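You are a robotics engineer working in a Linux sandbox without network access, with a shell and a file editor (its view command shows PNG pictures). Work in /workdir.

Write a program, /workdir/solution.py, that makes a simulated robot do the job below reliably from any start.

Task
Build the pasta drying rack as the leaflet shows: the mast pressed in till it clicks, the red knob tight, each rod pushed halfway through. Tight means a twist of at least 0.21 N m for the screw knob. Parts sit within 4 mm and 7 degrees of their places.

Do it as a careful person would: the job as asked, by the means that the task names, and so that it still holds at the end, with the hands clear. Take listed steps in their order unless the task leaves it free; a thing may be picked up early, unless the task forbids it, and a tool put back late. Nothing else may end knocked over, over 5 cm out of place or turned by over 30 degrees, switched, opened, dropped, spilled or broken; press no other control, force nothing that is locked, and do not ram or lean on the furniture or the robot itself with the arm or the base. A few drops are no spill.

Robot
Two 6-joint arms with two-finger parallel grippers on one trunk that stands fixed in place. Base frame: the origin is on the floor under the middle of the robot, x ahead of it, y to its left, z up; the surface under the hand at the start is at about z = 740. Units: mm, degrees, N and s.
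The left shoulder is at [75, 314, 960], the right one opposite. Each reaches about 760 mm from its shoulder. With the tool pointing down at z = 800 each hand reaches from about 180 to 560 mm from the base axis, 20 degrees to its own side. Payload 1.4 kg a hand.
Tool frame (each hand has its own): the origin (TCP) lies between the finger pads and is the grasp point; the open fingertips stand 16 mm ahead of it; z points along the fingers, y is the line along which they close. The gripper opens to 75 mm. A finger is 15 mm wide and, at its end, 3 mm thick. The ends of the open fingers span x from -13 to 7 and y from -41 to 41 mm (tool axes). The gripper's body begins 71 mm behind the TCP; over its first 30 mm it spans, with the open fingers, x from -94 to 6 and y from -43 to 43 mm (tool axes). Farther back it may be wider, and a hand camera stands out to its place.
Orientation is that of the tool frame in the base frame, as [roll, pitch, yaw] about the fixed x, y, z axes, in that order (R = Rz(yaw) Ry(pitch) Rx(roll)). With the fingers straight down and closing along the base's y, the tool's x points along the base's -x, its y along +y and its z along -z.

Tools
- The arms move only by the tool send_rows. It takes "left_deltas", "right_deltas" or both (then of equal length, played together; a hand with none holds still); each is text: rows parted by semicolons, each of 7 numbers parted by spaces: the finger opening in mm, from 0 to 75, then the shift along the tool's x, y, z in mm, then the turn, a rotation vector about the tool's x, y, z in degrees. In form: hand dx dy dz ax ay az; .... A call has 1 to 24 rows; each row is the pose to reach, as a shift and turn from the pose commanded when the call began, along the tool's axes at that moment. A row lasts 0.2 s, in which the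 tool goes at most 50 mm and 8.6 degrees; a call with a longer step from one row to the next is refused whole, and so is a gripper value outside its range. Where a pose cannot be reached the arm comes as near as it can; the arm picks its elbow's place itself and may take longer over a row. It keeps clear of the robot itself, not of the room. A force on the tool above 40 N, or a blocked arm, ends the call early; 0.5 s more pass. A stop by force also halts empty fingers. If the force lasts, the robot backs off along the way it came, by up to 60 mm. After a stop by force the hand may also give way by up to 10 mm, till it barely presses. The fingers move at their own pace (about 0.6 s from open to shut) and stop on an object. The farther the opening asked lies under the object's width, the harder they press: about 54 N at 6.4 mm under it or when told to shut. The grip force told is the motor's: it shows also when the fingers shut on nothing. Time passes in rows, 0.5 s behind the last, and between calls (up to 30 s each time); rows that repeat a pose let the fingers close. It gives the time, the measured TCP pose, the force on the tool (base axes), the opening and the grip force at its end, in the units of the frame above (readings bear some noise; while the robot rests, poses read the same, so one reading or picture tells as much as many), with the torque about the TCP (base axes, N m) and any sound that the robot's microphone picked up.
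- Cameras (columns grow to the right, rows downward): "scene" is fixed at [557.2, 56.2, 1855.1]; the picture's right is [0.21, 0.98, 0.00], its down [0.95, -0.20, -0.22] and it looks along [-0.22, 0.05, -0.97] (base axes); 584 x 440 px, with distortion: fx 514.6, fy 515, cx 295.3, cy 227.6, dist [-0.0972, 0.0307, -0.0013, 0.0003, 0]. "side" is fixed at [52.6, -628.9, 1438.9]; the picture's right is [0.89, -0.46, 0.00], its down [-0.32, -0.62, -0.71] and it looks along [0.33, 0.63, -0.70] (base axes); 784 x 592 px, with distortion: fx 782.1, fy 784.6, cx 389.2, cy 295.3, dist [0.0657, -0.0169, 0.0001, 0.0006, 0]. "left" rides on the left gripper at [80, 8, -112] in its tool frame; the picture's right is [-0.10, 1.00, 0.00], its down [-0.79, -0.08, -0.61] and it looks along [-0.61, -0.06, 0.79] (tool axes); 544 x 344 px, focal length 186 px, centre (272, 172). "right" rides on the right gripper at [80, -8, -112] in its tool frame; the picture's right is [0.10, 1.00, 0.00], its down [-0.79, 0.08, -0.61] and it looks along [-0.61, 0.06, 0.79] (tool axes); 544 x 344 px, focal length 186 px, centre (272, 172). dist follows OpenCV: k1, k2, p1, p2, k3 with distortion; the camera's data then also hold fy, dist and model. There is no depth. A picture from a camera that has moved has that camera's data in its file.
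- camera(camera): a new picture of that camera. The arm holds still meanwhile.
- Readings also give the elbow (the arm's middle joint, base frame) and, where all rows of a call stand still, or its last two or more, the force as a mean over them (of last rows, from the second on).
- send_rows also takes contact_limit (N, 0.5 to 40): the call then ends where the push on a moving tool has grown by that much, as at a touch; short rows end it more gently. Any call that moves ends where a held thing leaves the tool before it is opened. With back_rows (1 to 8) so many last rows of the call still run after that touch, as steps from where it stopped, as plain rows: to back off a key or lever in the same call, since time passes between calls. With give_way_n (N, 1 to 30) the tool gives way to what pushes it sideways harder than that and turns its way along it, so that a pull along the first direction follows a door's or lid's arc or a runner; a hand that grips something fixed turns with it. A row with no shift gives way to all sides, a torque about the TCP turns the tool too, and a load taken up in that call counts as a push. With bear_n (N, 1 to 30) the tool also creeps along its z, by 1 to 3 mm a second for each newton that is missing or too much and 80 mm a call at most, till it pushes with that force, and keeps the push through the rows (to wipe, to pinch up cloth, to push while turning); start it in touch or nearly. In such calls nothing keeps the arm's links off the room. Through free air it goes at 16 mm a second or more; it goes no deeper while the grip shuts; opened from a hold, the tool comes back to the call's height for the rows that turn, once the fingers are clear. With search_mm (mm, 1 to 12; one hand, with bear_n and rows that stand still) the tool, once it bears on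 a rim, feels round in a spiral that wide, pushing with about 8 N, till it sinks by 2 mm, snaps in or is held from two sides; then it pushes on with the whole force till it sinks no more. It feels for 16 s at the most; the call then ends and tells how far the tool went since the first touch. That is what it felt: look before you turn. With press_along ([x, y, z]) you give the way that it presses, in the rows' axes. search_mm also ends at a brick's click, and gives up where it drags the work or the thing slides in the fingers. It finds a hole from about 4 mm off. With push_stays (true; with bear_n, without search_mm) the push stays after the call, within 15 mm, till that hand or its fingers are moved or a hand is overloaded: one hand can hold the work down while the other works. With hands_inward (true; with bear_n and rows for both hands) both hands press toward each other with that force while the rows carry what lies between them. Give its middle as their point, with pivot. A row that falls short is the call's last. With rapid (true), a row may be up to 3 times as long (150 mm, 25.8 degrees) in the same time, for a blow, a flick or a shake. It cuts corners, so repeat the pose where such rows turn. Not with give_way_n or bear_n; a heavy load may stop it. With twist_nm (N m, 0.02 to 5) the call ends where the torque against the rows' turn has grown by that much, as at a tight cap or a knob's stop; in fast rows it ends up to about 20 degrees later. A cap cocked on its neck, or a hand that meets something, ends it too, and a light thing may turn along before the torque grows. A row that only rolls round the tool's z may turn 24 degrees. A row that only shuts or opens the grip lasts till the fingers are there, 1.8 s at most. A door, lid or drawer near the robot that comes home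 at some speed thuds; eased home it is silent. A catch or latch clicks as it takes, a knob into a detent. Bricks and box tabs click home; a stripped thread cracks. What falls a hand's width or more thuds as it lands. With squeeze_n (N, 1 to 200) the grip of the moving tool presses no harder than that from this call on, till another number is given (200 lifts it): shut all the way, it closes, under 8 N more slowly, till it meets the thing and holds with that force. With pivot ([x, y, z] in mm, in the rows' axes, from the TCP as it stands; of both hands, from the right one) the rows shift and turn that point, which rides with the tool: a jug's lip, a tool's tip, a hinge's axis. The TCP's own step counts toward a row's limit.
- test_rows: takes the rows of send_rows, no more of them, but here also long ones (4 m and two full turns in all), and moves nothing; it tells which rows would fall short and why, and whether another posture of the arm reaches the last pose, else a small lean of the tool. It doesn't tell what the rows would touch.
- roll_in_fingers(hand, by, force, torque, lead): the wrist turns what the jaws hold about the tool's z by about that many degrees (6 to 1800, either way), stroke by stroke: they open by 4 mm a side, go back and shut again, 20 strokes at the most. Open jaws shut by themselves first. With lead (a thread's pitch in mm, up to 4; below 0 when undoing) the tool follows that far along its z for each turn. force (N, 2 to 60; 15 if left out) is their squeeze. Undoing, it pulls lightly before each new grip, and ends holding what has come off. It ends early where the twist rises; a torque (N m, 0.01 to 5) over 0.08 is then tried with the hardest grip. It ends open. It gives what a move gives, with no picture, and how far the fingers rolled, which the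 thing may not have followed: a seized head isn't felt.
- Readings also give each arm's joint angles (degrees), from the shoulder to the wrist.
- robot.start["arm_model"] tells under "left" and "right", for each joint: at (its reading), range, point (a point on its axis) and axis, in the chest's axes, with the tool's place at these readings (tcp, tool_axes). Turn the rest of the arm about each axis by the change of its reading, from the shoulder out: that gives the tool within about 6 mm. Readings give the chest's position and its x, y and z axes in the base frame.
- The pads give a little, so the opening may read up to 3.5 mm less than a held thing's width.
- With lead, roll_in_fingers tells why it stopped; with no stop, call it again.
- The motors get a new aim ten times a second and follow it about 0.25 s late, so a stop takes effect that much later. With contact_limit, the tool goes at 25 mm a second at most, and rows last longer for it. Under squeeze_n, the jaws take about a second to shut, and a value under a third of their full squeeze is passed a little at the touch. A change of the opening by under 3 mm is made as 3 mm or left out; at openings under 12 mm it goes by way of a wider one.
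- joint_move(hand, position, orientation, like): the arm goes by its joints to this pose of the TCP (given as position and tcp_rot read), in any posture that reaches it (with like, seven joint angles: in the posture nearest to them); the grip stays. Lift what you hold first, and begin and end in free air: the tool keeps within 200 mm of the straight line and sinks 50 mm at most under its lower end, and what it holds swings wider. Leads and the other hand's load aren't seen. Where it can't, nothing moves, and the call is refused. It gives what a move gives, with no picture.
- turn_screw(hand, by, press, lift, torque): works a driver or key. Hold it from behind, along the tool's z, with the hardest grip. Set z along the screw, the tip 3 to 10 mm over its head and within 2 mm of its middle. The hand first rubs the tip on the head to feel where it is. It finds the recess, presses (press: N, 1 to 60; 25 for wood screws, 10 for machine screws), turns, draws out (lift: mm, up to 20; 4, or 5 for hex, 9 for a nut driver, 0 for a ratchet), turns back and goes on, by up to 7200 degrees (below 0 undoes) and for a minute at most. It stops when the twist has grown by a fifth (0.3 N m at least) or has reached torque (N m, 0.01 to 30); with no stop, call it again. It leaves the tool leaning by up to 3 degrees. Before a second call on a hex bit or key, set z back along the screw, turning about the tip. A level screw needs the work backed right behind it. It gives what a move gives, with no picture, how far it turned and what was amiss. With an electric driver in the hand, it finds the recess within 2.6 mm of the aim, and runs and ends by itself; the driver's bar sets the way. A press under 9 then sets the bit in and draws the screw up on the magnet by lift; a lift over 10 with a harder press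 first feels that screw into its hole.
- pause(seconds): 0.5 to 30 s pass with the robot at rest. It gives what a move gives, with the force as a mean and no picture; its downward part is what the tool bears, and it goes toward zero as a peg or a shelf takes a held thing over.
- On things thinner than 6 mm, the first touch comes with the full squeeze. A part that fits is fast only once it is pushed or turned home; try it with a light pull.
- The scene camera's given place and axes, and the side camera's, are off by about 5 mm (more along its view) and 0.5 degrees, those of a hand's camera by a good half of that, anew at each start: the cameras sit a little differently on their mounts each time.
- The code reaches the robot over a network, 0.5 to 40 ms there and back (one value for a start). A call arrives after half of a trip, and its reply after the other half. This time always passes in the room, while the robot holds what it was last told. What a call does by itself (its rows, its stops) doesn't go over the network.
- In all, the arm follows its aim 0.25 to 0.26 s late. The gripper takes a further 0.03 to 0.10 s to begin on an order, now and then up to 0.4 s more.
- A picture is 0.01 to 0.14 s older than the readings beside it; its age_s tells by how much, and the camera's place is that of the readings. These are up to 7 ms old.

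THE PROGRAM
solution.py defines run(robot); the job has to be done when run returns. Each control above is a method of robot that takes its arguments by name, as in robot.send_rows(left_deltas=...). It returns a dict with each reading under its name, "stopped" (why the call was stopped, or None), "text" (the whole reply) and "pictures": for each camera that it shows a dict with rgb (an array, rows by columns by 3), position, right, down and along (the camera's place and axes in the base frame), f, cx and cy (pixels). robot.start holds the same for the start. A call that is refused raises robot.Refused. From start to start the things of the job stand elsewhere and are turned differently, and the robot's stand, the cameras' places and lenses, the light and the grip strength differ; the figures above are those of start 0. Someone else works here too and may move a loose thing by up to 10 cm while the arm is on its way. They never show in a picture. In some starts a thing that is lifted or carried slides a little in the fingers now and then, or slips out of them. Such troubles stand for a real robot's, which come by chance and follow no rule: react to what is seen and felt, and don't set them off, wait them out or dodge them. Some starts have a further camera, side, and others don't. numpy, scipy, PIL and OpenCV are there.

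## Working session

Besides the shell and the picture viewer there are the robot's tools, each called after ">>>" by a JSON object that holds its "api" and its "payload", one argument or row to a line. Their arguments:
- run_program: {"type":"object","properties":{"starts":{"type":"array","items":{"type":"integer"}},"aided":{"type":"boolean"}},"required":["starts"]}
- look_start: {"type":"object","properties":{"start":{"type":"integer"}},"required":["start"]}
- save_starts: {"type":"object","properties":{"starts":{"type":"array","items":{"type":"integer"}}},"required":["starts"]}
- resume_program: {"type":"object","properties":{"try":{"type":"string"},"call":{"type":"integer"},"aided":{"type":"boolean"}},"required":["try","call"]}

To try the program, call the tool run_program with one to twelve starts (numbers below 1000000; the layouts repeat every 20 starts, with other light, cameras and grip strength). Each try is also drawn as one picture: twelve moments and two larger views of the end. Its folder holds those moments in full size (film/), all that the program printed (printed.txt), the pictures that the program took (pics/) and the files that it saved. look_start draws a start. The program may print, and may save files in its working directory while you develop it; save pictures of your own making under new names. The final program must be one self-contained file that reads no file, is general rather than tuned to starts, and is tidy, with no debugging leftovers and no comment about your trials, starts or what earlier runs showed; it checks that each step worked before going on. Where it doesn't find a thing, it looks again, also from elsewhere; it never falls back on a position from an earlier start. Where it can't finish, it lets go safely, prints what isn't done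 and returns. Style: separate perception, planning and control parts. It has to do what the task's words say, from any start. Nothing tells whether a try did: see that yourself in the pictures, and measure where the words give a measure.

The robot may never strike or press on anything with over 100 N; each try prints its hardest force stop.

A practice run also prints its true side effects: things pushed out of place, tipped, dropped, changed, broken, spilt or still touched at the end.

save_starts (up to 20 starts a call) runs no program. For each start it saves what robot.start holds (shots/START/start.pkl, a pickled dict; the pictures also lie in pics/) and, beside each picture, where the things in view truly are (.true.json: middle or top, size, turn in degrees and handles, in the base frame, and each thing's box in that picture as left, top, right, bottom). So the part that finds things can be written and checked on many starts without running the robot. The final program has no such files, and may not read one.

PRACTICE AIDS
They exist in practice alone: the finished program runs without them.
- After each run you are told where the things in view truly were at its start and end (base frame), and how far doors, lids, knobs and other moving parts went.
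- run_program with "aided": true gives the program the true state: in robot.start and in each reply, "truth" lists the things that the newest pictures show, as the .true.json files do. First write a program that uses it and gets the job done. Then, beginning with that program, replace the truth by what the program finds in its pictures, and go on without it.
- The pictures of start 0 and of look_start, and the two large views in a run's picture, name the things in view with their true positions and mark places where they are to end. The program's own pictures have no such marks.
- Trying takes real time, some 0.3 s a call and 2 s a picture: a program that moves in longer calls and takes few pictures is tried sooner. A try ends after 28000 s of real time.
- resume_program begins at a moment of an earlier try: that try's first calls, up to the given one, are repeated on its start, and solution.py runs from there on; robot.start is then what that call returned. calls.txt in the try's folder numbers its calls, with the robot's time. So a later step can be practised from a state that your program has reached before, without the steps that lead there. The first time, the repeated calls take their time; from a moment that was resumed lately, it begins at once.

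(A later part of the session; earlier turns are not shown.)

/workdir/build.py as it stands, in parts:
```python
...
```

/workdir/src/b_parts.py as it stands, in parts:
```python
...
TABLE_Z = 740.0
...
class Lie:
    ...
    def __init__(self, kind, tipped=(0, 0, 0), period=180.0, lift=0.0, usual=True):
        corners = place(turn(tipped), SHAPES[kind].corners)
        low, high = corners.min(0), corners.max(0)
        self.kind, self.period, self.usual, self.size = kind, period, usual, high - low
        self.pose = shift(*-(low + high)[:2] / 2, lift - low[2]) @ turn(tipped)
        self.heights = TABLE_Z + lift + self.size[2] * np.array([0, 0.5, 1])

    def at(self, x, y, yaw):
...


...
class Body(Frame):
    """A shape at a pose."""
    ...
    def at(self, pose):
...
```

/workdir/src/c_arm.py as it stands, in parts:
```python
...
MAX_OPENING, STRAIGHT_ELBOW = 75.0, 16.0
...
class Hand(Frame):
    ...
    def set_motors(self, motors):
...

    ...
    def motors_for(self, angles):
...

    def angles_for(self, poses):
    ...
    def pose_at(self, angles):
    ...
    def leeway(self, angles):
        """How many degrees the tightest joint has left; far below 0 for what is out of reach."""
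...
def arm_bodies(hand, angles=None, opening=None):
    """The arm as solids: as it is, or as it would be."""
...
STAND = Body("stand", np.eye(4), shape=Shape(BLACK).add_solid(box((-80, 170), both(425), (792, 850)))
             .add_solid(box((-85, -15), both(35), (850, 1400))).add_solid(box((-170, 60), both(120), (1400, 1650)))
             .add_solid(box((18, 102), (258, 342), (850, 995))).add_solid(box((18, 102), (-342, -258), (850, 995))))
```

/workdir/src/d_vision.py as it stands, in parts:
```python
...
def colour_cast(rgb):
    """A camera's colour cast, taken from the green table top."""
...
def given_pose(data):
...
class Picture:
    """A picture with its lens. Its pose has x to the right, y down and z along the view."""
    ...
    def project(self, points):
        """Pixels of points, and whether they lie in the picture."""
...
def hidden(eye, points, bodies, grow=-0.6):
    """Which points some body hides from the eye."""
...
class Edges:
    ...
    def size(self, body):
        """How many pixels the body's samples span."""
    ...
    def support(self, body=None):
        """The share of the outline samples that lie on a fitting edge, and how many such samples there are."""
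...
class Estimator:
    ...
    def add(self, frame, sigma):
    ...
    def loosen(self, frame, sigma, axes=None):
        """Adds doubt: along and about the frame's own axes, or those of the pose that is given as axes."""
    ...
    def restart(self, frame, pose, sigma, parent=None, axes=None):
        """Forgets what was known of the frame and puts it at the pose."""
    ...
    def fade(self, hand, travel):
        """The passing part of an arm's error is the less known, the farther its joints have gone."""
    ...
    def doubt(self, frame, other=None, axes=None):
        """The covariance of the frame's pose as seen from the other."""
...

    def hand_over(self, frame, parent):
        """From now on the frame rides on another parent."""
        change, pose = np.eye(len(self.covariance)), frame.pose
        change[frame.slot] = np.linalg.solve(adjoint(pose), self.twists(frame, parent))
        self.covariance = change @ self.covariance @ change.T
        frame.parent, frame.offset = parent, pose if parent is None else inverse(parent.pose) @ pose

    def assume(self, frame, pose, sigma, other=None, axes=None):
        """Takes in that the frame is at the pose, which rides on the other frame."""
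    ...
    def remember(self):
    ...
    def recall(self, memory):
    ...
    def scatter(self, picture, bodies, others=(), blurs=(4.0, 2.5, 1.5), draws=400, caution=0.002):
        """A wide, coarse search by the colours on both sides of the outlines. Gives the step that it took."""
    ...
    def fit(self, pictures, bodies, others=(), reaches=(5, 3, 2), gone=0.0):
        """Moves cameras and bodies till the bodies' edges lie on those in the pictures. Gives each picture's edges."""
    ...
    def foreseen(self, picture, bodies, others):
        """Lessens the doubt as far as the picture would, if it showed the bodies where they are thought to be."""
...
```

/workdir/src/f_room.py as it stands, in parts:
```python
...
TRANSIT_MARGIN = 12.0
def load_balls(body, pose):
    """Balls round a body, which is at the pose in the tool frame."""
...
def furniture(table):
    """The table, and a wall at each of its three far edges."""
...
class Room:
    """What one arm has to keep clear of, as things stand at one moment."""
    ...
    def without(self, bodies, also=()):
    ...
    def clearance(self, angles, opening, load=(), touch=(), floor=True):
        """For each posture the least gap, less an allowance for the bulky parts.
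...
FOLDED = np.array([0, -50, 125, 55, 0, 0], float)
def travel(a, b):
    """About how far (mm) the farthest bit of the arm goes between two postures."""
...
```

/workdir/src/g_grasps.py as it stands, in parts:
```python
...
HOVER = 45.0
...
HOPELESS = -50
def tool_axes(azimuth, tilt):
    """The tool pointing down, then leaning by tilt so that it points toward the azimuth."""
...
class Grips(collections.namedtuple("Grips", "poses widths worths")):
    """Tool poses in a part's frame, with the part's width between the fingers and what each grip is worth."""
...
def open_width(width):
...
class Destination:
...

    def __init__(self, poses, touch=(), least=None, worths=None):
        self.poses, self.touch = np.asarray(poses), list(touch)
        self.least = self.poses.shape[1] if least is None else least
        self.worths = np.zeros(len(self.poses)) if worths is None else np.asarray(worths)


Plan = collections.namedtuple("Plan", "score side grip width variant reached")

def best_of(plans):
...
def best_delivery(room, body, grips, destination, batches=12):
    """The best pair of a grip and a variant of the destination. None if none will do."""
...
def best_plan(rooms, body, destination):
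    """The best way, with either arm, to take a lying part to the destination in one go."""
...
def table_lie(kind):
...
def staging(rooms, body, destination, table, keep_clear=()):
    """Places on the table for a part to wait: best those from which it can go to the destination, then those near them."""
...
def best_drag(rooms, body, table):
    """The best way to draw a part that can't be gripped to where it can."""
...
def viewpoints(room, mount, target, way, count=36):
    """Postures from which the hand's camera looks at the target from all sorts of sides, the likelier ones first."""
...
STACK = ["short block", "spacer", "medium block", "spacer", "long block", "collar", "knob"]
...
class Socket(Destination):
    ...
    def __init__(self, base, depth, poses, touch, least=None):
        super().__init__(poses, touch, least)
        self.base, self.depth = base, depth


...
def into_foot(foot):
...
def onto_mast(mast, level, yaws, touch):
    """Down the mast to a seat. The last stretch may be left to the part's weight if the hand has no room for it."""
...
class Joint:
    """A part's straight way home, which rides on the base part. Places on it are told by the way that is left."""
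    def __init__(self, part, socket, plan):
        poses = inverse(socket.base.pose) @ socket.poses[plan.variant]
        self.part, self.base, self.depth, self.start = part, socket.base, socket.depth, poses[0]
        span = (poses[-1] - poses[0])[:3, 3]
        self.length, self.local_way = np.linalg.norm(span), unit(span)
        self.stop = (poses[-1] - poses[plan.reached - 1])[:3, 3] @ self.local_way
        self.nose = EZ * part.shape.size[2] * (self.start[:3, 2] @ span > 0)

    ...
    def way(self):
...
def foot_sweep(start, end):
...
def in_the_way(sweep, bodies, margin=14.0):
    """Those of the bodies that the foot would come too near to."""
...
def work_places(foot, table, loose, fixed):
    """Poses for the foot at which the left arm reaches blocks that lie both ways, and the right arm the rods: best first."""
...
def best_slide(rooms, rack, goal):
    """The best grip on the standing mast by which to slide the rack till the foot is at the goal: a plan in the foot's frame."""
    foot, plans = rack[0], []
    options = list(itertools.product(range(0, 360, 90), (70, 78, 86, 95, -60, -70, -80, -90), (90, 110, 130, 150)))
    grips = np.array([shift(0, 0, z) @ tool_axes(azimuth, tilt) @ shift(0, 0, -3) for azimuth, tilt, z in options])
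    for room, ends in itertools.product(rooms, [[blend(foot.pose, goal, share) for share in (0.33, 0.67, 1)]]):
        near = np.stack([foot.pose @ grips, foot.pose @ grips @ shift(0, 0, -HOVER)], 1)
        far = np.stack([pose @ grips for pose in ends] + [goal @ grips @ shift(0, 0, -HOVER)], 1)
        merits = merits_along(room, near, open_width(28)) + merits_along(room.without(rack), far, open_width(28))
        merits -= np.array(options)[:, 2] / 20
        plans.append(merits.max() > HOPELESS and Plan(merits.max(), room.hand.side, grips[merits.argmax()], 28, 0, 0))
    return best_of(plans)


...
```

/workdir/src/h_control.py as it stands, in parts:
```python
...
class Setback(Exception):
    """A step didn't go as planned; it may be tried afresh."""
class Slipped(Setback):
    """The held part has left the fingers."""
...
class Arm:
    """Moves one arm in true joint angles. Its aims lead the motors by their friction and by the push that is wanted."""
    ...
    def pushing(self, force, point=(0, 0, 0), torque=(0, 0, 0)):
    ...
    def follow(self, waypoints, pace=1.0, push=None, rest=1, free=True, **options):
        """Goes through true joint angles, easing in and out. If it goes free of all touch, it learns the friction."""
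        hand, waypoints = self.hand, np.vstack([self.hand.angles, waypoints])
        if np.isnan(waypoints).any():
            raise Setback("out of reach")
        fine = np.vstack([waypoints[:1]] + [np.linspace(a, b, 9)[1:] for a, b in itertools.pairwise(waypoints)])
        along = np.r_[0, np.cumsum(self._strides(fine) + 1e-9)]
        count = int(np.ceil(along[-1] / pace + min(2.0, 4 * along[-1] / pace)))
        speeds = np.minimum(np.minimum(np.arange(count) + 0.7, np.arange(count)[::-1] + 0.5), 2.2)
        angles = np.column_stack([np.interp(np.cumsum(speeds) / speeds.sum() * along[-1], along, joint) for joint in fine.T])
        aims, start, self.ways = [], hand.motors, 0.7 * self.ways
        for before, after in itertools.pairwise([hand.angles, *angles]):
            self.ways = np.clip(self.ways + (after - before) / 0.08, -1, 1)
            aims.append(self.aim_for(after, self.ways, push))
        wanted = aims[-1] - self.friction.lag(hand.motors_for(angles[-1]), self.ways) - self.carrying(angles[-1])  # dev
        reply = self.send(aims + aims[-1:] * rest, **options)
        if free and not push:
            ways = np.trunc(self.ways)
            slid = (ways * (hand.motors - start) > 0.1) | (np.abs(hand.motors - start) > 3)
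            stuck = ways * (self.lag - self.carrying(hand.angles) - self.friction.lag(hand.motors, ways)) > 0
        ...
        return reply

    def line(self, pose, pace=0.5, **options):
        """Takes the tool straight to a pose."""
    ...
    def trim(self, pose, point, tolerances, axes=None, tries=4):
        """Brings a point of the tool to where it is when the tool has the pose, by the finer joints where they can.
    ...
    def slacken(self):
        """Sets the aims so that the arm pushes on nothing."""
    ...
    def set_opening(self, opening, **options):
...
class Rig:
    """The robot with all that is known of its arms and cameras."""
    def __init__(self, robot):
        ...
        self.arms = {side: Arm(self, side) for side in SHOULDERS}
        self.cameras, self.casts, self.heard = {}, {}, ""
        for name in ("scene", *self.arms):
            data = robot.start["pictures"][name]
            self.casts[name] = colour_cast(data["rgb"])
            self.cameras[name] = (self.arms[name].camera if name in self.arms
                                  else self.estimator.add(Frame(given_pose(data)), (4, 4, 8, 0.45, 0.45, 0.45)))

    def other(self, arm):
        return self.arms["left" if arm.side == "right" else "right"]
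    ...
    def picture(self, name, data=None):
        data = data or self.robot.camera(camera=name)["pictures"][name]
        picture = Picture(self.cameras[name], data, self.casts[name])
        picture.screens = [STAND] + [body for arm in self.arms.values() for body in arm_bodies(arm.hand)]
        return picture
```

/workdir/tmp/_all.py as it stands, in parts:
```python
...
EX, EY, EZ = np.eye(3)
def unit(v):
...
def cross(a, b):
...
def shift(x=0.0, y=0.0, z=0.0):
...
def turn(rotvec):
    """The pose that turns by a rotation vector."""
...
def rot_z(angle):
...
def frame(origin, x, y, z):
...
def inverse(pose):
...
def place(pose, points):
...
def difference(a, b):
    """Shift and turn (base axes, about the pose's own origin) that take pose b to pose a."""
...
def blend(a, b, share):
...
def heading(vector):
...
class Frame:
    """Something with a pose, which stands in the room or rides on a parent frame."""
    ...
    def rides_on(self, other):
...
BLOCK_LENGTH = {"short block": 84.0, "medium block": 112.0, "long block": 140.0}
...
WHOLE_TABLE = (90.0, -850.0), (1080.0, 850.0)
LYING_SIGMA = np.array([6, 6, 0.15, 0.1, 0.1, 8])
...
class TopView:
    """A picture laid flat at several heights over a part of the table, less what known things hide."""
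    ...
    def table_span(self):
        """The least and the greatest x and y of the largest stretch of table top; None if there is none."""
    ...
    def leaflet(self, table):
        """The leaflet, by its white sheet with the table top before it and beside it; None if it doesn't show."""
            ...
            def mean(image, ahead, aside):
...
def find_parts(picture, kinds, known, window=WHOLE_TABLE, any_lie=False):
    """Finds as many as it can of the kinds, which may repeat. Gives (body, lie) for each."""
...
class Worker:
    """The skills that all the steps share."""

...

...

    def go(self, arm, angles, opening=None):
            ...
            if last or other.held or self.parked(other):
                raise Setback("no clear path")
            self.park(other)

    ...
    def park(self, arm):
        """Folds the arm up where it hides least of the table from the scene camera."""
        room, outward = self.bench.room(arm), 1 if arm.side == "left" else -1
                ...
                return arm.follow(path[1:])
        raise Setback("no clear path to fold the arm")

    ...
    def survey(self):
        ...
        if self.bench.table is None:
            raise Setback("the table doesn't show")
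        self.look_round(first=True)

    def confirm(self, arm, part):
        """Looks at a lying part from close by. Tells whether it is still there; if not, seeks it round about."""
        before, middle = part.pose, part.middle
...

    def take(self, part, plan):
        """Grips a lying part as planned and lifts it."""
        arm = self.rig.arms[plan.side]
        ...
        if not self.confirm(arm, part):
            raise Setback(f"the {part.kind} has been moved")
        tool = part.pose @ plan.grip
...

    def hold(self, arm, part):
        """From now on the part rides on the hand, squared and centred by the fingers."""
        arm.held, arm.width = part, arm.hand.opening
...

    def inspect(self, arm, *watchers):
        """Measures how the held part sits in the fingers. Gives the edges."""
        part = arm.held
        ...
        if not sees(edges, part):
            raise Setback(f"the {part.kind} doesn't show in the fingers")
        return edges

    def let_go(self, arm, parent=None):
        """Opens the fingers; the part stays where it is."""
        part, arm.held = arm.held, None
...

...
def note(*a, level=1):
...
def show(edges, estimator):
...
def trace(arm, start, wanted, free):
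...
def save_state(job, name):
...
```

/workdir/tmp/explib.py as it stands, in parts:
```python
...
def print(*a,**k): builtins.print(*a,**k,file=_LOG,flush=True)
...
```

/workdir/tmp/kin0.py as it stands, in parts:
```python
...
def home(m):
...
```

```bash
cd /workdir && python3 - <<'E'
import re
def sub(f,a,b,n=1):
    s=open(f).read(); assert a in s,(f,a); open(f,'w').write(s.replace(a,b,n))
sub('src/g_grasps.py','''    for room, ends in itertools.product(rooms, [[blend(foot.pose, goal, share) for share in (0.33, 0.67, 1)]]):
        near = np.stack([foot.pose @ grips, foot.pose @ grips @ shift(0, 0, -HOVER)], 1)
        far = np.stack([pose @ grips for pose in ends] + [goal @ grips @ shift(0, 0, -HOVER)], 1)
''','''    near = np.stack([foot.pose @ grips, foot.pose @ grips @ shift(0, 0, -HOVER)], 1)
    far = np.stack([blend(foot.pose, goal, share) @ grips for share in (0.33, 0.67, 1)] + [goal @ grips @ shift(0, 0, -HOVER)], 1)
    for room in rooms:
''')
sub('src/d_vision.py','''    def hand_over(self, frame, parent):''','''    def vagueness(self, picture, body):
        """How many pixels off the body may show; 0 if it is out of the picture."""
        corners = place(body.pose, body.shape.corners)
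        corners = corners[picture.project(corners)[1]]
        if not len(corners):
            return 0.0
        slopes = picture.slopes(corners.mean(0)[None])[1][0]
        return np.sqrt(np.trace(slopes.T @ self.doubt(body, picture.camera, shift(*corners.mean(0)))[:3, :3] @ slopes))

    def hand_over(self, frame, parent):''')
sub('src/h_control.py','''        self.cameras, self.casts, self.heard = {}, {}, ""
        for name in ("scene", *self.arms):
            data = robot.start["pictures"][name]
            self.casts[name] = colour_cast(data["rgb"])
            self.cameras[name] = (self.arms[name].camera if name in self.arms
                                  else self.estimator.add(Frame(given_pose(data)), (4, 4, 8, 0.45, 0.45, 0.45)))
''','''        self.cameras, self.casts, self.heard = {}, {}, ""
        for name in ("scene", *self.arms):
            data = robot.start["pictures"][name]
            self.casts[name] = colour_cast(data["rgb"])
            self.cameras[name] = (self.arms[name].camera if name in self.arms
                                  else self.estimator.add(Frame(given_pose(data)), (4, 4, 8, 0.45, 0.45, 0.45)))
        self.first = {name: self.picture(name, robot.start["pictures"][name]) for name in self.cameras}
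''')
sub('src/h_control.py','''        picture = Picture(self.cameras[name], data, self.casts[name])
        picture.screens = [STAND] + [body for arm in self.arms.values() for body in arm_bodies(arm.hand)]
        return picture
''','''        return self.screened(Picture(self.cameras[name], data, self.casts[name]))

    def screened(self, picture):
        """The picture, with the robot as it now stands in the way of its view."""
        picture.screens = [STAND] + [body for arm in self.arms.values() for body in arm_bodies(arm.hand)]
        return picture
''')
E
cat > src/i_bench.py <<'E'


# =====================================================================================
# Perception: keeping track of the table and of the parts
# =====================================================================================

GRIPPED_SIGMA = np.array([1.0, 0.3, 1.0, 0.4, 1.5, 0.4])


def sees(edges, body, least=10):
    """Whether some picture shows the body where it is thought to be."""
    return any(share > 0.6 and count >= least for share, count in (one.support(body) for one in edges))


class Bench:
    """What is known of the table and the parts, kept up to date from pictures."""

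    def __init__(self, rig):
        self.rig, self.estimator = rig, rig.estimator
        self.table = self.leaflet = self.rest = None
        self.parts, self.lies, self.astray = [], {}, set()

    @property
    def fittings(self):
        return [body for body in (self.leaflet, self.rest) if body]

    @property
    def known(self):
        return [part for part in self.parts if not any(part is lost or part.rides_on(lost) for lost in self.astray)]

    @property
    def missing(self):
        """The kinds of the parts that have to be sought."""
        found = collections.Counter(part.kind for part in self.parts if part not in self.astray)
        return list((collections.Counter(KIT) - found).elements())

    def loose(self, kind):
        return [part for part in self.lies if part.kind == kind]

    def with_riders(self, base):
        return [base] + [part for part in self.parts if part.rides_on(base)]

    def room(self, arm, without=(), other_arm=True, also=()):
        other = self.rig.other(arm)
        bodies = [part for part in self.parts if part not in (arm.held, *without) and (other_arm or part is not other.held)]
        bodies += [STAND, *furniture(self.table), *self.fittings, *also]
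        return Room(arm.hand, bodies + arm_bodies(other.hand) * other_arm)

    def rooms(self):
        """Each arm's room, with the other arm out of the way."""
        return [self.room(arm, other_arm=False) for arm in self.rig.arms.values()]

    def lay(self, part, lie, pose, sigma=LYING_SIGMA):
        """From now on the part lies on the table, at about the pose."""
        middle, axes = place(pose, part.shape.middle), pose[:3, :3] @ lie.pose[:3, :3].T
        pose = lie.at(*middle[:2], heading(axes[:, 0]))
        self.estimator.restart(part, pose, sigma, axes=shift(*middle))
        self.lies[part] = lie
        self.astray.discard(part)

    def unsettle(self, part, distance, angle):
        """A lying part may have slid and turned by about so much."""
        self.estimator.loosen(part, (distance, distance, 0, 0, 0, angle), shift(*part.middle))

    def lose(self, part):
        """The part is not where it was thought to be. It stays there as an obstacle till it is found."""
        self.estimator.hand_over(part, None)
        self.lies.pop(part, None)
        self.astray.add(part)

    def observe(self, *names, pictures=None, unsure=()):
        """Takes pictures and fits all that is known to them, seeking the unsure bodies widely. Gives their edges."""
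        pictures = pictures or [self.rig.picture(name) for name in names]
        estimator = self.estimator
        while pictures and self.known:
            memory, bodies, gone = estimator.remember(), self.known, 0.0
            others = bodies + self.fittings[:1]
            for picture in pictures:
                blurs = {body: estimator.vagueness(picture, body) for body in bodies if body not in unsure}
                vague = [body for body, blur in blurs.items() if blur > 2.5]
                if 2 * len(vague) > np.count_nonzero(list(blurs.values())):
                    gone += estimator.scatter(picture, vague, others, (7, 4, 2.5, 1.5), caution=0.001)
            if unsure:
                gone += estimator.scatter(pictures[0], list(unsure), others)
            found = estimator.fit(pictures, bodies, others, gone=gone)
            for edges in found:  # dev
                show(edges, estimator)  # dev
            poor = [edges for edges in found if len(edges) and edges.support()[0] < 0.45]
            strays = {part for edges in found if edges not in poor for part in self.lies
                      if edges.support(part)[0] < 0.4 and edges.support(part)[1] >= 16 and edges.size(part) > 12}
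            if not poor and not strays:
                return found
            note('poor', len(poor), 'strays', [p.kind for p in strays])  # dev
            estimator.recall(memory)
            pictures = [edges.picture for edges in found if edges not in poor]
            for part in strays:
                self.lose(part)
            unsure = [body for body in unsure if body in self.known]
        return []

    def foresee(self, arm, angles, joint, postures):
        """For each posture of the other arm: how unsure the pictures would leave the part of a joint, with the arm at angles."""
        estimator, watcher, doubts = self.estimator, self.rig.other(arm), []
        bodies = [body for body in self.known if np.linalg.norm(body.middle[:2] - joint.base.middle[:2]) < 200 or body is joint.part]

        def imagine(one, posture):
            estimator.fade(one.hand, 90)
            one.hand.set_motors(one.hand.motors_for(posture))
            estimator.foreseen(self.rig.screened(self.rig.first[one.side]), bodies, self.known)

        present = estimator.remember()
        estimator.loosen(joint.part, GRIPPED_SIGMA * 2, arm.hand.pose)
        imagine(arm, angles)
        ready = estimator.remember()
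        for posture in postures:
            imagine(watcher, posture)
            variances = np.diag(estimator.doubt(joint.part, joint.base, joint.part.pose @ shift(*joint.nose)))
            doubts.append(np.sqrt(variances @ (1, 1, 0.1, 0.2, 0.2, 0.2 * (joint.part.kind not in ROUND))))
            estimator.recall(ready)
        estimator.recall(present)
        return np.array(doubts)

    def search(self, picture, window=WHOLE_TABLE, any_lie=False):
        """Looks for the missing parts in a picture, and fits those that it finds."""
        known, fresh = self.known + self.fittings, []
        for body, lie in find_parts(picture, self.missing, known, window, any_lie):
            part = min((part for part in self.astray if part.kind == body.kind), default=body,
                       key=lambda part: np.linalg.norm(part.middle - body.middle))
            if part is body:
                self.parts.append(part)
            self.lay(part, lie, body.pose, LYING_SIGMA * (3, 3, 1, 1, 1, 1))
            fresh.append(part)
            note('found', part.kind, part.middle, lie.usual)  # dev
        if fresh:
            show(self.estimator.fit([picture], fresh, known + fresh, (3, 2))[0], self.estimator)  # dev only
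            self.estimator.fit([picture], fresh, known + fresh, (3, 2))  # final only
        rods = [rod for rod in self.loose("rod") if self.lies[rod].usual]
        if len(rods) == KIT.count("rod"):
            middle = np.mean([rod.middle for rod in rods], axis=0)
            self.rest = Body("rod rest", shift(*middle[:2], TABLE_Z) @ rot_z(heading(rods[0].pose[:3, 2]) + 90))

    def map_table(self, picture):
        """Notes the table's edges and the leaflet."""
        view = TopView(picture, [])
        span = view.table_span()
        if span is not None:
            self.table = span if self.table is None else np.array([np.minimum(self.table[0], span[0]),
                                                                   np.maximum(self.table[1], span[1])])
            self.leaflet = view.leaflet(self.table) or self.leaflet
E
cat > src/j_skills.py <<'E'


# =====================================================================================
# Control: moving about, looking round and handling parts
# =====================================================================================

SURVEY = ((340, 330, 10, -12), (360, 120, -50, 5), (450, 230, 15, 18), (270, 200, -80, -10), (300, 470, 20, -20),
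          (260, 60, -20, -25), (480, 400, 0, 20), (450, 60, -20, 25))
SLID_SIGMA = np.array([4, 0.1, 4, 0.2, 6, 0.2])
GOOD_PLAN = -24


class Worker:
    """The skills that all the steps share."""

    def __init__(self, robot):
        self.rig = Rig(robot)
        self.bench, self.estimator, self.arms = Bench(self.rig), self.rig.estimator, list(self.rig.arms.values())

    def load(self, arm):
        return load_balls(arm.held, arm.held.offset) if arm.held else ()

    def go(self, arm, angles, opening=None, sweep=()):
        """Takes the arm to a posture by a clear path. The other arm makes way for that, and for the sweep of tool poses."""
        if np.isnan(angles).any():
            raise Setback("out of reach")
        opening, other = arm.opening if opening is None else opening, self.rig.other(arm)
        widest, postures = max(arm.hand.opening, opening), np.vstack([angles, *map(arm.hand.angles_for, sweep)])
        if not other.held and not self.parked(other):
            gaps = [Room(arm.hand, bodies).clearance(postures, widest, self.load(arm)) for bodies in (arm_bodies(other.hand), [])]
            if (gaps[0] < np.minimum(gaps[1], TRANSIT_MARGIN) - 0.5).any():
                self.park(other)
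        if travel(angles, arm.hand.angles) < 15 and opening == arm.opening:
            return
        path = self.bench.room(arm).path(arm.hand.angles, angles, widest, self.load(arm))
        if path is None and not other.held and not self.parked(other):
            self.park(other)
            path = self.bench.room(arm).path(arm.hand.angles, angles, widest, self.load(arm))
        if path is None:
            raise Setback("no clear path")
        arm.opening = opening
        arm.follow(path[1:], 0.8 if arm.held else 1.0)

    def parked(self, arm):
        return np.abs(arm.hand.angles - FOLDED)[1:4].max() < 6

    def park(self, arm):
        """Folds the arm up where it hides least of the table from the scene camera."""
        if self.parked(arm):
            return
        room, outward = self.bench.room(arm), 1 if arm.side == "left" else -1
        spots = np.stack(np.meshgrid(*np.linspace(*self.bench.table, 16).T, TABLE_Z), -1).reshape(-1, 3)
        eye, options = self.rig.cameras["scene"].pose[:3, 3], []
        for swing in range(0, 91, 15):
            angles = FOLDED + (outward * swing, 0, 0, 0, 0, 0)
            if room.clearance(angles, arm.hand.opening, self.load(arm)) > TRANSIT_MARGIN + 3:
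                options.append((hidden(eye, spots, arm_bodies(arm.hand, angles), 15).sum() + swing / 40, swing, angles))
        for *_, angles in sorted(options):
            path = room.path(arm.hand.angles, angles, arm.hand.opening, self.load(arm))
            if path is not None:
                arm.follow(path[1:])
                return
        raise Setback("no clear path to fold the arm")

    def withdraw(self, arm, distance=HOVER):
        """Draws the open hand straight away from what it has let go of."""
        pose = arm.hand.pose
        ways = unit([-pose[:3, 2], EZ, EZ - pose[:3, 2], -pose[:3, 2] * (1, 1, 0.1), -pose[:3, 2] - pose[:3, 0], -pose[:3, 0]])
        lines = np.array([[shift(*way * distance * share) @ pose for share in (0.2, 0.45, 0.7, 1)] for way in ways])
        angles = arm.hand.angles_for(lines)
        gaps = self.bench.room(arm).clearance(angles, arm.hand.opening, floor=False).reshape(lines.shape[:2])
        worths = np.minimum(gaps.min(1), 4) * 4 + np.minimum(gaps[:, -1], 14) + np.minimum(arm.hand.leeway(angles).min(1), 3) * 4
        arm.line(lines[(worths - 0.3 * np.arange(len(ways))).argmax(), -1], free=False)

    def look_round(self, first=False):
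        """Looks for the missing parts: with the scene camera, then with the hands' from more and more places."""
        bench, free = self.bench, [arm for arm in self.arms if not arm.held]
        for arm in self.arms:
            self.park(arm)
        picture = self.rig.picture("scene")
        if first:
            bench.map_table(picture)
        bench.observe(pictures=[picture])
        bench.search(picture, any_lie=not first)
        for arm in free:
            mirror = 1 if arm.side == "left" else -1
            for number, (x, y, azimuth, tilt) in enumerate(SURVEY):
                if not bench.missing and not (first and number < 3):
                    break
                angles = arm.hand.angles_for(shift(x, mirror * y, TABLE_Z + 170) @ tool_axes(mirror * azimuth, tilt))
                if arm.hand.leeway(angles) > 4 and bench.room(arm).clearance(angles, MAX_OPENING) > 20:
                    self.go(arm, angles)
                    for edges in bench.observe(arm.side):
                        if bench.missing and edges.support()[1] > 100:
                            bench.search(edges.picture, any_lie=not first)
            self.park(arm)

    def survey(self):
        self.bench.map_table(self.rig.first["scene"])
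        if self.bench.table is None:
            raise Setback("the table doesn't show")
        self.look_round(first=True)

    def find(self, kind):
        """The lying parts of a kind, sought afresh if there are none."""
        if not self.bench.loose(kind):
            self.look_round()
        if not self.bench.loose(kind):
            raise Setback(f"the {kind} can't be found")
        return self.bench.loose(kind)

    def confirm(self, arm, part, distance=2.5, angle=3):
        """Looks at a lying part from close by. Tells whether it is still there; if not, seeks it round about."""
        before, middle = part.pose, part.middle
        self.bench.unsettle(part, distance, angle)
        picture = self.rig.picture(arm.side)
        if not sees(self.bench.observe(pictures=[picture], unsure=self.bench.with_riders(part)), part):
            self.bench.lose(part)
        if self.bench.astray:
            self.bench.search(picture, (middle[:2] - 260, middle[:2] + 260), any_lie=True)
        miss = difference(part.pose @ shift(*part.shape.middle), before @ shift(*part.shape.middle))
        return part in self.bench.lies and np.linalg.norm(miss[:3]) < 10 and np.linalg.norm(miss[3:]) < 10

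    def close_on(self, arm, tool, width, name):
        """Trims the hand to the tool pose and shuts the fingers on something of that width."""
        hand = arm.hand
        arm.trim(tool, (0, 0, 12), (1.2, 1.2, 0.8, 2, 2, 2), tries=3)
        note('at grip', difference(hand.pose, tool))  # dev
        if np.linalg.norm(difference(hand.pose, tool)[:3]) > 5:
            self.withdraw(arm)
            raise Setback(f"the fingers didn't get round the {name}")
        arm.set_opening(0)
        note('grip width', hand.opening, width)  # dev
        if not -5 < hand.opening - width < 2.5:
            arm.set_opening(min(MAX_OPENING, max(open_width(width), hand.opening + 12)))
            self.withdraw(arm)
            raise Setback(f"the fingers missed the {name}")

    def take(self, part, plan):
        """Grips a lying part as planned and lifts it."""
        arm, above = self.rig.arms[plan.side], shift(0, 0, HOVER)
        note('take', part.kind, plan.side, plan.score, plan.grip[:3, 3], (part.pose @ plan.grip)[:3, 2])  # dev
        self.go(arm, arm.hand.angles_for(above @ part.pose @ plan.grip), open_width(plan.width), [part.pose @ plan.grip])
        if not self.confirm(arm, part):
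            raise Setback(f"the {part.kind} has been moved")
        tool = part.pose @ plan.grip
        arm.line(shift(0, 0, 18 + part.shape.size.min() / 2) @ tool, 0.7)
        arm.line(shift(0, 0, 2) @ tool, 0.35)
        self.close_on(arm, tool, plan.width, part.kind)
        self.hold(arm, part)
        arm.lifted = True
        arm.line(above @ arm.hand.pose)
        self.inspect(arm)
        return arm

    def hold(self, arm, part):
        """From now on the part rides on the hand, squared and centred by the fingers."""
        arm.held, arm.width = part, arm.hand.opening
        self.bench.lies.pop(part, None)
        self.estimator.hand_over(part, arm.hand)
        self.estimator.loosen(part, (0.7, 4, 0.7, 3, 1, 3), arm.hand.pose)
        across = part.offset[:3, np.abs(part.offset[1, :3]).argmax()]
        if part.kind in ROUND and abs(part.offset[1, 2]) < 0.7:
            across = unit(EY - part.offset[:3, 2] * part.offset[1, 2])
        squared = turn(np.degrees(cross(across, EY) * np.sign(across[1]))) @ part.offset
        squared[1, 3] -= place(squared, part.shape.middle)[1]
        self.estimator.assume(part, arm.hand.pose @ squared, (99, 0.6, 99, 0.8, 99, 0.8), arm.hand, arm.hand.pose)

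    def inspect(self, arm, *watchers):
        """Measures how the held part sits in the fingers. Gives the edges."""
        part = arm.held
        if arm.hand.opening < arm.width - 5:
            raise Slipped(f"the {part.kind} has slipped out")
        self.estimator.loosen(part, GRIPPED_SIGMA, arm.hand.pose)
        before = part.offset  # dev
        pictures = [self.rig.picture(one.side) for one in (arm, *watchers)]
        memory = self.estimator.remember()
        edges = self.bench.observe(pictures=pictures)
        if min([one.support(part)[0] for one in edges if one.support(part)[1] >= 10], default=0) < 0.75:
            note('slid?')  # dev
            self.estimator.recall(memory)
            self.estimator.loosen(part, SLID_SIGMA, arm.hand.pose)
            edges = self.bench.observe(pictures=pictures, unsure=[part])
        note('in hand', difference(part.offset, before), np.array([one.support(part) for one in edges]).ravel())  # dev
        if not sees(edges, part):
            raise Setback(f"the {part.kind} doesn't show in the fingers")
        return edges

    def let_go(self, arm, parent=None):
        """Opens the fingers; the part stays where it is."""
        arm.lifted = False
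        arm.slacken()
        self.estimator.hand_over(arm.held, parent)
        arm.held = None
        arm.set_opening(open_width(arm.width))

    def delivery(self, arm, destination):
        """The plan for taking the held part to a destination with the grip as it is."""
        grip = Grips(inverse(arm.held.offset)[None], np.array([arm.width]), np.zeros(1))
        return best_delivery(self.bench.room(arm, other_arm=False), arm.held, grip, destination)

    def set_down(self, arm, places):
        """Puts the held part on the table, at one of the places."""
        part, plan = arm.held, self.delivery(arm, places)
        if not plan:
            raise Setback(f"no place for the {part.kind}")
        hover, lying = places.poses[plan.variant]
        note('set down', part.kind, plan.score, lying[:3, 3])  # dev
        self.go(arm, arm.hand.angles_for(hover @ plan.grip), sweep=[lying @ plan.grip])
        self.inspect(arm)
        tool = lying @ inverse(part.offset)
        arm.line(shift(0, 0, 6) @ tool)
        arm.trim(shift(0, 0, 3) @ tool, part.offset[:3, 3], (6, 6, 1.5, 1.5, 1.5, 5), tries=2)
        arm.line(shift(0, 0, -1.5) @ tool, 0.15, free=False)
        self.let_go(arm)
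        self.bench.lay(part, table_lie(part.kind), shift(*(part.pose - lying)[:3, 3]) @ lying)
        self.withdraw(arm)
        self.confirm(arm, part)

    def drag(self, part, drag):
        """Hooks the shut fingertips behind a part and draws it along the table."""
        arm, above = self.rig.arms[drag.side], shift(0, 0, HOVER)
        hook = inverse(part.pose) @ drag.tool
        self.go(arm, arm.hand.angles_for(above @ drag.tool), 0, [drag.tool, shift(*drag.way) @ drag.tool])
        if not self.confirm(arm, part):
            raise Setback(f"the {part.kind} has been moved")
        tool = shift(*(part.pose @ hook - drag.tool)[:3, 3]) @ drag.tool
        arm.line(tool, 0.35)
        arm.trim(tool, (0, 0, 16), (3, 3, 1.5, 4, 4, 4), tries=2)
        arm.line(shift(*drag.way) @ tool, 0.25, free=False)
        arm.line(shift(*drag.way - 5 * unit(drag.way) + HOVER * EZ) @ tool, free=False)
        self.bench.lay(part, self.bench.lies[part], shift(*drag.way) @ part.pose)
        arm.set_opening(MAX_OPENING)
        self.confirm(arm, part, 8, 15)

    def fetch(self, kind, destination, keep_clear=()):
        """Gets a part into a hand, by a grip that will do for the destination. A part that lies badly is first laid anew."""
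        for moves in range(5):
            parts, rooms = self.find(kind), self.bench.rooms()
            plans = {part: best_plan(rooms, part, destination) for part in parts}
            part = max(parts, key=lambda part: plans[part].score if plans[part] else 3 * HOPELESS)
            plan = plans[part]
            if plan and plan.score > GOOD_PLAN - 8 * moves:
                return self.take(part, plan)
            places = {part: staging(rooms, part, destination, self.bench.table, keep_clear) for part in parts[:2]}
            detours = {part: best_plan(rooms, part, places[part]) for part in places if places[part]}
            note('fetch', kind, plan and plan.score, [one and one.score for one in detours.values()])  # dev
            detour = best_of(detours.values())
            if plan and (not detour or detour.score < plan.score + 4):
                return self.take(part, plan)
            if detour:
                part = next(part for part in detours if detours[part] is detour)
                self.set_down(self.take(part, detour), places[part])
            elif drag := best_drag(rooms, part, self.bench.table):
                self.drag(part, drag)
            else:
                break
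        raise Setback(f"the {kind} can't be gripped")

    def watch(self, arm, joint):
        """Brings the other hand's camera to where it best shows the joint's two parts meet. Gives the arms that watch."""
        watcher, lefts = self.rig.other(arm), np.linspace(joint.stop, joint.length, 4)
        sweep = [body for left in lefts for body in arm_bodies(arm.hand, arm.hand.angles_for(joint.tool(left)), open_width(arm.width))]
        room = self.bench.room(watcher, also=sweep + [joint.part.at(joint.pose(left)) for left in lefts])
        postures = viewpoints(room, watcher.camera.offset, place(joint.pose(joint.depth), joint.nose), joint.way)
        costs = self.bench.foresee(arm, arm.hand.angles_for(joint.tool(joint.depth + 4)), joint, postures)
        note('doubts', np.sort(costs)[[0, len(costs) // 2, -1]] if len(costs) else None)  # dev
        costs = costs * (1 + np.minimum(travel(postures, watcher.hand.angles), 200) / 1500)
        for angles in postures[np.argsort(costs)[:4]]:
            if travel(angles, watcher.hand.angles) < 1:
                return [watcher]
            path = self.bench.room(watcher).path(watcher.hand.angles, angles, watcher.hand.opening)
            if path is not None:
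                watcher.follow(path[1:])
                return [watcher]
        self.park(watcher)
        return []
E
python3 - <<'E'
def sub(f,a,b,n=1):
    s=open(f).read(); assert a in s,(f,a); open(f,'w').write(s.replace(a,b,n))
sub('/workdir/src/b_parts.py','''KIT = [''','''ROUND = ("collar", "knob", "rod")
KIT = [''')
E
```

```text
(no output)
```

```bash
cd /workdir && python3 - <<'E'
def sub(f,a,b,n=1):
    s=open(f).read(); assert a in s,(f,a); open(f,'w').write(s.replace(a,b,n))
sub('src/g_grasps.py','''        self.poses, self.touch = np.asarray(poses), list(touch)
        self.least = self.poses.shape[1] if least is None else least
        self.worths = np.zeros(len(self.poses)) if worths is None else np.asarray(worths)
''','''        self.base, self.touch = base or Frame(shift()), list(touch)
        self.local = inverse(self.base.pose) @ np.asarray(poses)
        self.least = self.local.shape[1] if least is None else least
        self.worths = np.zeros(len(self.local)) if worths is None else np.asarray(worths)

    @property
    def poses(self):
        return self.base.pose @ self.local
''')
sub('src/g_grasps.py','def __init__(self, poses, touch=(), least=None, worths=None):','def __init__(self, poses, touch=(), least=None, worths=None, base=None):')
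sub('src/g_grasps.py','''        super().__init__(poses, touch, least)
        self.base, self.depth = base, depth''','''        super().__init__(poses, touch, least, base=base)
        self.depth = depth''')
sub('src/g_grasps.py','poses = inverse(socket.base.pose) @ socket.poses[plan.variant]','poses = socket.local[plan.variant]')
E
cat > src/k_mating.py <<'E'


# =====================================================================================
# Control: putting parts together
# =====================================================================================

SEATED_SIGMA = np.array([0.3, 0.3, 0.5, 0.4, 0.4, 1.0])
FOOT_DRAG, FOOT_SPREAD = 7.0, 75.0


class Fitter(Worker):
    """The skills that join parts."""

    def approach(self, arm, socket):
        """Takes the held part to the start of its way home. Gives that way, and the arms that watch."""
        plan = self.delivery(arm, socket)
        if not plan:
            raise Setback(f"the {arm.held.kind} sits badly in the fingers")
        joint = Joint(arm.held, socket, plan)
        note('approach', arm.held.kind, arm.side, plan.score, 'stop', joint.stop, joint.tool(0)[:3, 3], joint.tool(0)[:3, 2])  # dev
        self.go(arm, arm.hand.angles_for(joint.tool(joint.length)), sweep=[joint.tool(joint.stop), joint.tool(joint.depth)])
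        return joint, self.watch(arm, joint)

    def align(self, arm, joint, watchers, tolerance=0.5):
        """Brings the part's nose to just before its hole, by looking and trimming in turn."""
        tolerances = np.array([tolerance, tolerance, 1.5, 1, 1, 8 if joint.part.kind in ROUND else 1])
        for looks in range(4):
            self.inspect(arm, *watchers)
            note('  align', joint.left - joint.depth, joint.miss)  # dev
            near = joint.left < joint.depth + 7
            if near and (np.abs(joint.miss) < tolerances * (1 + looks / 5)).all():
                return
            if not near:
                lefts = np.linspace(min(joint.left, joint.length) - 4, joint.depth + 5, 4)
                arm.follow(arm.hand.angles_for(np.array([joint.tool(left) for left in lefts])), 0.35)
            arm.trim(joint.tool(joint.depth + 3.5), joint.tip, tolerances, joint.pose(0))

    def push_on(self, arm, joint, step, force, sideways=(0, 0, 0), torque=(0, 0, 0), rest=1):
        """Aims a step farther along the way, with a push. Gives how far the part went."""
        before = joint.left
        push = arm.pushing(joint.way * force + sideways, joint.tip, torque)
        arm.line(joint.tool(max(before - step, joint.stop - 1.5)), 0.2, push=push, free=False, rest=rest)
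        note('  push %.1f N' % force, 'left', joint.left, joint.miss, arm.lag)  # dev
        return before - joint.left

    def advance(self, arm, joint, strongest):
        """Moves the part along its way to the stop. Tells whether it got there."""
        force = 0.0
        while joint.left > joint.stop + 1.5:
            step = 8 if joint.left > joint.depth - 4 else 25
            wanted = min(step, joint.left - joint.stop)
            if self.push_on(arm, joint, step, force) < 0.4 * wanted:
                force += 1.5
                if force > strongest:
                    return False
        return True

    def press(self, arm, joint):
        """Presses the mast in till it clicks."""
        self.rig.heard = ""
        for force in (12, 16, 19, 22, 25):
            self.push_on(arm, joint, 1, force, rest=3)
            if self.rig.heard:
                return True
        return False

    def mate(self, arm, socket, strongest):
        joint, watchers = self.approach(arm, socket)
        for _ in range(4):
            self.align(arm, joint, watchers)
            if self.advance(arm, joint, strongest) or joint.left < joint.depth - 6:
                return joint, watchers
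            arm.slacken()
            self.inspect(arm, *watchers)
            note('  stuck at', joint.left - joint.depth, joint.miss)  # dev
            arm.line(joint.tool(joint.depth + 4), 0.2, free=False)
        raise Setback(f"the {joint.part.kind} doesn't go in")

    def release(self, arm, joint, watchers, sigma=SEATED_SIGMA):
        """Lets go of the part, which is taken to be home, and looks at it."""
        self.let_go(arm, joint.base)
        self.estimator.restart(joint.part, joint.pose(0), sigma, joint.base)
        self.withdraw(arm)
        edges = self.bench.observe(*(one.side for one in (arm, *watchers)))
        note('released', joint.part.kind, joint.left, joint.miss, np.array([one.support(joint.part) for one in edges]).ravel())  # dev
        return edges

    def slide(self, foot, plan, goal):
        """Takes the standing mast and slides the rack till the foot is at the goal."""
        arm, bench = self.rig.arms[plan.side], self.bench
        self.go(arm, arm.hand.angles_for(foot.pose @ plan.grip @ shift(0, 0, -HOVER)), open_width(plan.width),
                [foot.pose @ plan.grip, goal @ plan.grip])
        if not self.confirm(arm, foot):
            raise Setback("the rack has been moved")
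        arm.line(foot.pose @ plan.grip)
        self.close_on(arm, foot.pose @ plan.grip, plan.width, "mast")
        grip, drag = inverse(foot.pose) @ arm.hand.pose, FOOT_DRAG
        for _ in range(16):
            miss = difference(goal, foot.pose)
            flow = np.r_[miss[:2], np.radians(miss[5]) * FOOT_SPREAD]
            length, before = np.linalg.norm(flow), foot.pose
            note('  slide', miss, drag)  # dev
            if length < 7:
                break
            flow *= drag / length
            push = arm.pushing((*flow[:2], 0), inverse(grip)[:3, 3], EZ * flow[2] * FOOT_SPREAD / 1000)
            target = blend(foot.pose, goal, min(1, 45 / length))
            arm.line(target @ grip, 0.2, push=push, free=False)
            bench.lay(foot, bench.lies[foot], arm.hand.pose @ inverse(grip))
            short = difference(target, foot.pose)
            drag = np.clip(drag + 0.25 * np.r_[short[:2], np.radians(short[5]) * FOOT_SPREAD] @ flow / drag, 0, 16)
        arm.slacken()
        bench.lay(foot, bench.lies[foot], arm.hand.pose @ inverse(grip))
        arm.set_opening(open_width(plan.width))
        self.withdraw(arm)
        self.confirm(arm, foot)
E
python3 - <<'E'
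def sub(f,a,b,n=1):
    s=open(f).read(); assert a in s,(f,a); open(f,'w').write(s.replace(a,b,n))
sub('/workdir/src/g_grasps.py','''    @property
    def left(self):''','''    @property
    def tip(self):
        """The nose in the tool frame."""
        return place(self.part.offset, self.nose)

    @property
    def left(self):''')
E
cat > src/l_job.py <<'E'


# =====================================================================================
# The job
# =====================================================================================

class Job:
    """The steps of the leaflet."""

    def __init__(self, robot):
        self.fitter = Fitter(robot)
        self.bench, self.foot, self.mast, self.stack, self.lengthwise = self.fitter.bench, None, None, [], 0

    @property
    def rack(self):
        return self.bench.with_riders(self.foot)

    def raise_mast(self):
        fitter = self.fitter
        self.foot = fitter.find("foot")[0]
        socket = into_foot(self.foot)
        arm = fitter.fetch("mast", socket)
        joint, watchers = fitter.mate(arm, socket, 8)
        if not fitter.press(arm, joint):
            raise Setback("the mast doesn't click")
        fitter.release(arm, joint, watchers, (0.2, 0.2, 0.5, 0.15, 0.15, 0.5))
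        self.mast = joint.part

    def place_rack(self):
        fitter, bench = self.fitter, self.bench
        loose = [part for part in bench.lies if part is not self.foot]
        for goal in work_places(self.foot, bench.table, loose, bench.fittings)[:6]:
            sweep = foot_sweep(self.foot.pose, goal)
            blocking = in_the_way(sweep[3:], loose)
            plan = best_slide([room.without(blocking) for room in bench.rooms()], self.rack, goal)
            note('goal', goal[:2, 3], heading(goal[:3, 0]), 'from', self.foot.middle, heading(self.foot.pose[:3, 0]), [b.kind for b in blocking], plan and (plan.score, plan.side))  # dev
            if plan:
                for part in blocking:
                    places = staging(bench.rooms(), part, None, bench.table, sweep)
                    fitter.set_down(fitter.take(part, best_plan(bench.rooms(), part, places)), places)
                fitter.slide(self.foot, plan, goal)
                break
        self.lengthwise = 90 * (abs(self.mast.pose[1, 1]) > abs(self.mast.pose[1, 0]))

    def seat(self, level):
        kind = STACK[level]
        yaws = range(0, 360, 15 if kind in ROUND else 90)
        if kind in BLOCK_LENGTH:
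            yaws = self.lengthwise + 90 * (kind == "medium block") + np.array([0, 180])
        return onto_mast(self.mast, level, yaws, self.rack)

    def stack_up(self, level):
        fitter, socket = self.fitter, self.seat(level)
        arm = fitter.fetch(STACK[level], socket)
        joint, watchers = fitter.mate(arm, socket, 5)
        fitter.release(arm, joint, watchers)
        self.stack.append(joint.part)


def run(robot):
    pass
E
cat > tmp/e7.py <<'E'
def main(robot):
    j=Job(robot); f=j.fitter; f.survey(); save_state(j,'survey')
    note('missing',j.bench.missing,'table',j.bench.table.ravel())
    j.raise_mast(); save_state(j,'mast')
    j.place_rack(); save_state(j,'placed')
    for k in range(6):
        j.stack_up(k); save_state(j,'level%d'%k)
    for a in f.arms: f.park(a)
E
cat > tmp/fake.py <<'E'
# kinematics-only dry run from a saved state: catches coding errors before a real try
from dev import *
import time
s=int(sys.argv[1]); st=pickle.load(open(f'shots/{s}/start.pkl','rb'))
class R:
    start=st; Refused=Exception
j=Job(R()); w=j.fitter; Dev.pics=False; b=w.bench
p=w.rig.first['scene']; b.map_table(p); b.search(p)
for h in ('left','right'): b.observe(pictures=[w.rig.first[h]])
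print(b.missing)
j.foot=foot=b.loose('foot')[0]; mast=b.loose('mast')[0]; t=time.time()
dest=into_foot(foot); plan=best_plan(b.rooms(),mast,dest); print(plan,time.time()-t)
a=w.rig.arms[plan.side]; a.hand.set_motors(a.hand.motors_for(a.hand.angles_for(mast.pose@plan.grip))); a.hand.opening=28; w.hold(a,mast)
plan=w.delivery(a,dest); joint=Joint(mast,dest,plan); a.hand.set_motors(a.hand.motors_for(a.hand.angles_for(joint.tool(joint.length))))
print(joint.left,joint.miss,joint.depth,joint.stop)
Arm.follow=lambda s,p,*a,**k: print('follow',p[-1]); t=time.time(); w.watch(a,joint); print(time.time()-t)
w.estimator.restart(mast,joint.pose(0),SEATED_SIGMA,foot); a.held=None; j.mast=mast
w.slide=lambda *a: print('slide'); w.take=lambda *a: print('take',a[1]); w.set_down=lambda *a: print('set'); t=time.time(); j.place_rack(); print(time.time()-t)
for k in range(7):
    t=time.time()
    if b.loose(STACK[k]):
        part=b.loose(STACK[k])[0]; p=best_plan(b.rooms(),part,j.seat(k)); pl=staging(b.rooms(),part,j.seat(k),b.table); d=pl and best_plan(b.rooms(),part,pl)
        print(STACK[k],p and (p.score,p.side),d and (d.score,d.side),time.time()-t)
print(best_drag(b.rooms(),part,b.table))
E
./py tmp/fake.py 0
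```

```text
   0    0.0 found collar [605.08 401.95 744.50] True
   0    0.0 found spacer [596.81 283.30 753.00] True
   0    0.0 found short block [262.96 524.03 752.00] True
   0    0.0 found spacer [341.12 430.77 753.00] True
   0    0.0 found medium block [482.29 361.46 752.00] True
   0    0.0 found long block [302.35 287.18 752.00] True
   0    0.0 found rod [384.61 -278.70 757.00] True
   0    0.0 found rod [387.71 -314.52 757.00] True
   0    0.0 found knob [509.43 -20.01 753.00] True
   0    0.0 found rod [377.81 -207.11 757.00] True
   0    0.0 found mast [368.52 172.85 754.00] True
   0    0.0 found rod [380.57 -242.89 757.00] True
   0    0.0 found foot [342.61 49.83 755.00] True
   0    0.0 found rod [372.67 -171.42 757.00] True
   0    0.0   pic 0000_scene sup 0.98/1156 
   0    0.0   pic 0000_left sup 0.99/839 
   0    0.0   pic 0000_right sup 0.99/1072 
['rod']
Plan(score=np.float64(-3.5590903848400623), side='left', grip=array([[-0.26, 0.00, 0.97, -7.30],
       [0.00, 1.00, -0.00, 0.00],
       [-0.97, 0.00, -0.26, 129.07],
       [0.00, 0.00, 0.00, 1.00]]), width=np.float64(28.0), variant=np.int64(2), reached=np.int64(3)) 0.06831145286560059
56.99415176917871 [-0.00 -0.03 0.00 -0.00 -0.00 -0.00] 22.0 0.0
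   0    0.0 doubts [2.18 2.18 2.18]
follow [33.19 27.80 130.32 -21.49 -46.48 -37.29]
0.7275781631469727
   0    0.0 goal [350.00 20.00] 91.01 from [341.11 51.66 755.19] 87.63 [] ((-7.514984144393405), 'right')
slide
0.36860203742980957Traceback (most recent call last):
  File "/workdir/tmp/fake.py", line 22, in <module>
    part=b.loose(STACK[k])[0]; p=best_plan(b.rooms(),part,j.seat(k)); pl=staging(b.rooms(),part,j.seat(k),b.table); d=pl and best_plan(b.rooms(),part,pl)
                                                                         ~~~~~~~^^^^^^^^^^^^^^^^^^^^^^^^^^^^^^^^^^
  File "/workdir/tmp/_all.py", line 1435, in staging
    lie, rooms = table_lie(body.kind), [room.without([body], keep_clear) for room in rooms]
                 ~~~~~~~~~^^^^^^^^^^^
  File "/workdir/tmp/_all.py", line 1430, in table_lie
    return next(lie for lie in LIES if lie.kind == kind and lie.lift == 0)
  File "/workdir/tmp/_all.py", line 1430, in <genexpr>
    return next(lie for lie in LIES if lie.kind == kind and lie.lift == 0)
                                                            ^^^^^^^^
AttributeError: 'Lie' object has no attribute 'lift'
```

```bash
cd /workdir && sed -i 's/self.kind, self.period, self.usual, self.size = kind, period, usual, high - low/self.kind, self.period, self.usual, self.lift, self.size = kind, period, usual, lift, high - low/' src/b_parts.py && cat > tmp/f4.py <<'E'
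exec(open('tmp/fake.py').read().split('Arm.follow=')[0])
o=w.rig.other(a)
room=b.room(o); tgt=place(joint.pose(joint.depth), joint.nose)
P=viewpoints(room,o.camera.offset,tgt,joint.way); print(len(P),tgt)
c=b.foresee(a,a.hand.angles_for(joint.tool(joint.depth+4)),joint,P)
for p,x in zip(P,c): print(p,(o.hand.pose_at(p)@o.camera.offset)[:3,3]-tgt,x)
E
./py tmp/f4.py 0 | tail -40
```

```text
   0    0.0 found collar [605.08 401.95 744.50] True
   0    0.0 found spacer [596.81 283.30 753.00] True
   0    0.0 found short block [262.96 524.03 752.00] True
   0    0.0 found spacer [341.12 430.77 753.00] True
   0    0.0 found medium block [482.29 361.46 752.00] True
   0    0.0 found long block [302.35 287.18 752.00] True
   0    0.0 found rod [384.61 -278.70 757.00] True
   0    0.0 found rod [387.71 -314.52 757.00] True
   0    0.0 found knob [509.43 -20.01 753.00] True
   0    0.0 found rod [377.81 -207.11 757.00] True
   0    0.0 found mast [368.52 172.85 754.00] True
   0    0.0 found rod [380.57 -242.89 757.00] True
   0    0.0 found foot [342.61 49.83 755.00] True
   0    0.0 found rod [372.67 -171.42 757.00] True
   0    0.0   pic 0000_scene sup 0.98/1156 
   0    0.0   pic 0000_left sup 0.99/839 
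   0    0.0   pic 0000_right sup 0.99/1072 
['rod']
Plan(score=np.float64(-3.5590903848400623), side='left', grip=array([[-0.26, 0.00, 0.97, -7.30],
       [0.00, 1.00, -0.00, 0.00],
       [-0.97, 0.00, -0.26, 129.07],
       [0.00, 0.00, 0.00, 1.00]]), width=np.float64(28.0), variant=np.int64(2), reached=np.int64(3)) 0.07086849212646484
56.99415176917871 [-0.00 -0.03 0.00 -0.00 -0.00 -0.00] 22.0 0.0
8 [341.08 51.67 770.19]
[40.78 10.12 146.03 -20.89 -3.03 77.11] [-151.80 -76.15 136.75] 0.8364724221480143
[32.72 15.27 138.00 -14.74 -18.94 60.04] [-126.92 -112.85 136.75] 0.784196676153349
[45.96 23.06 146.41 -48.56 -12.16 -7.01] [-83.63 -160.31 28.46] 1.8301119018703509
[27.99 22.68 125.06 -1.86 -31.17 42.88] [-93.39 -141.85 136.75] 0.8509158834817226
[38.45 24.52 140.91 -39.59 -31.07 -20.23] [-39.29 -176.49 28.46] 2.3786137881890377
[33.19 27.80 130.32 -21.49 -46.48 -37.29] [7.73 -180.65 28.46] 2.1800909242517017
[30.35 34.39 113.61 7.48 -56.67 -61.13] [54.22 -172.49 28.46] 1.8474891538694367
[29.54 46.35 89.46 45.13 -60.06 -90.85] [97.02 -152.58 28.46] 1.824692842075726
```

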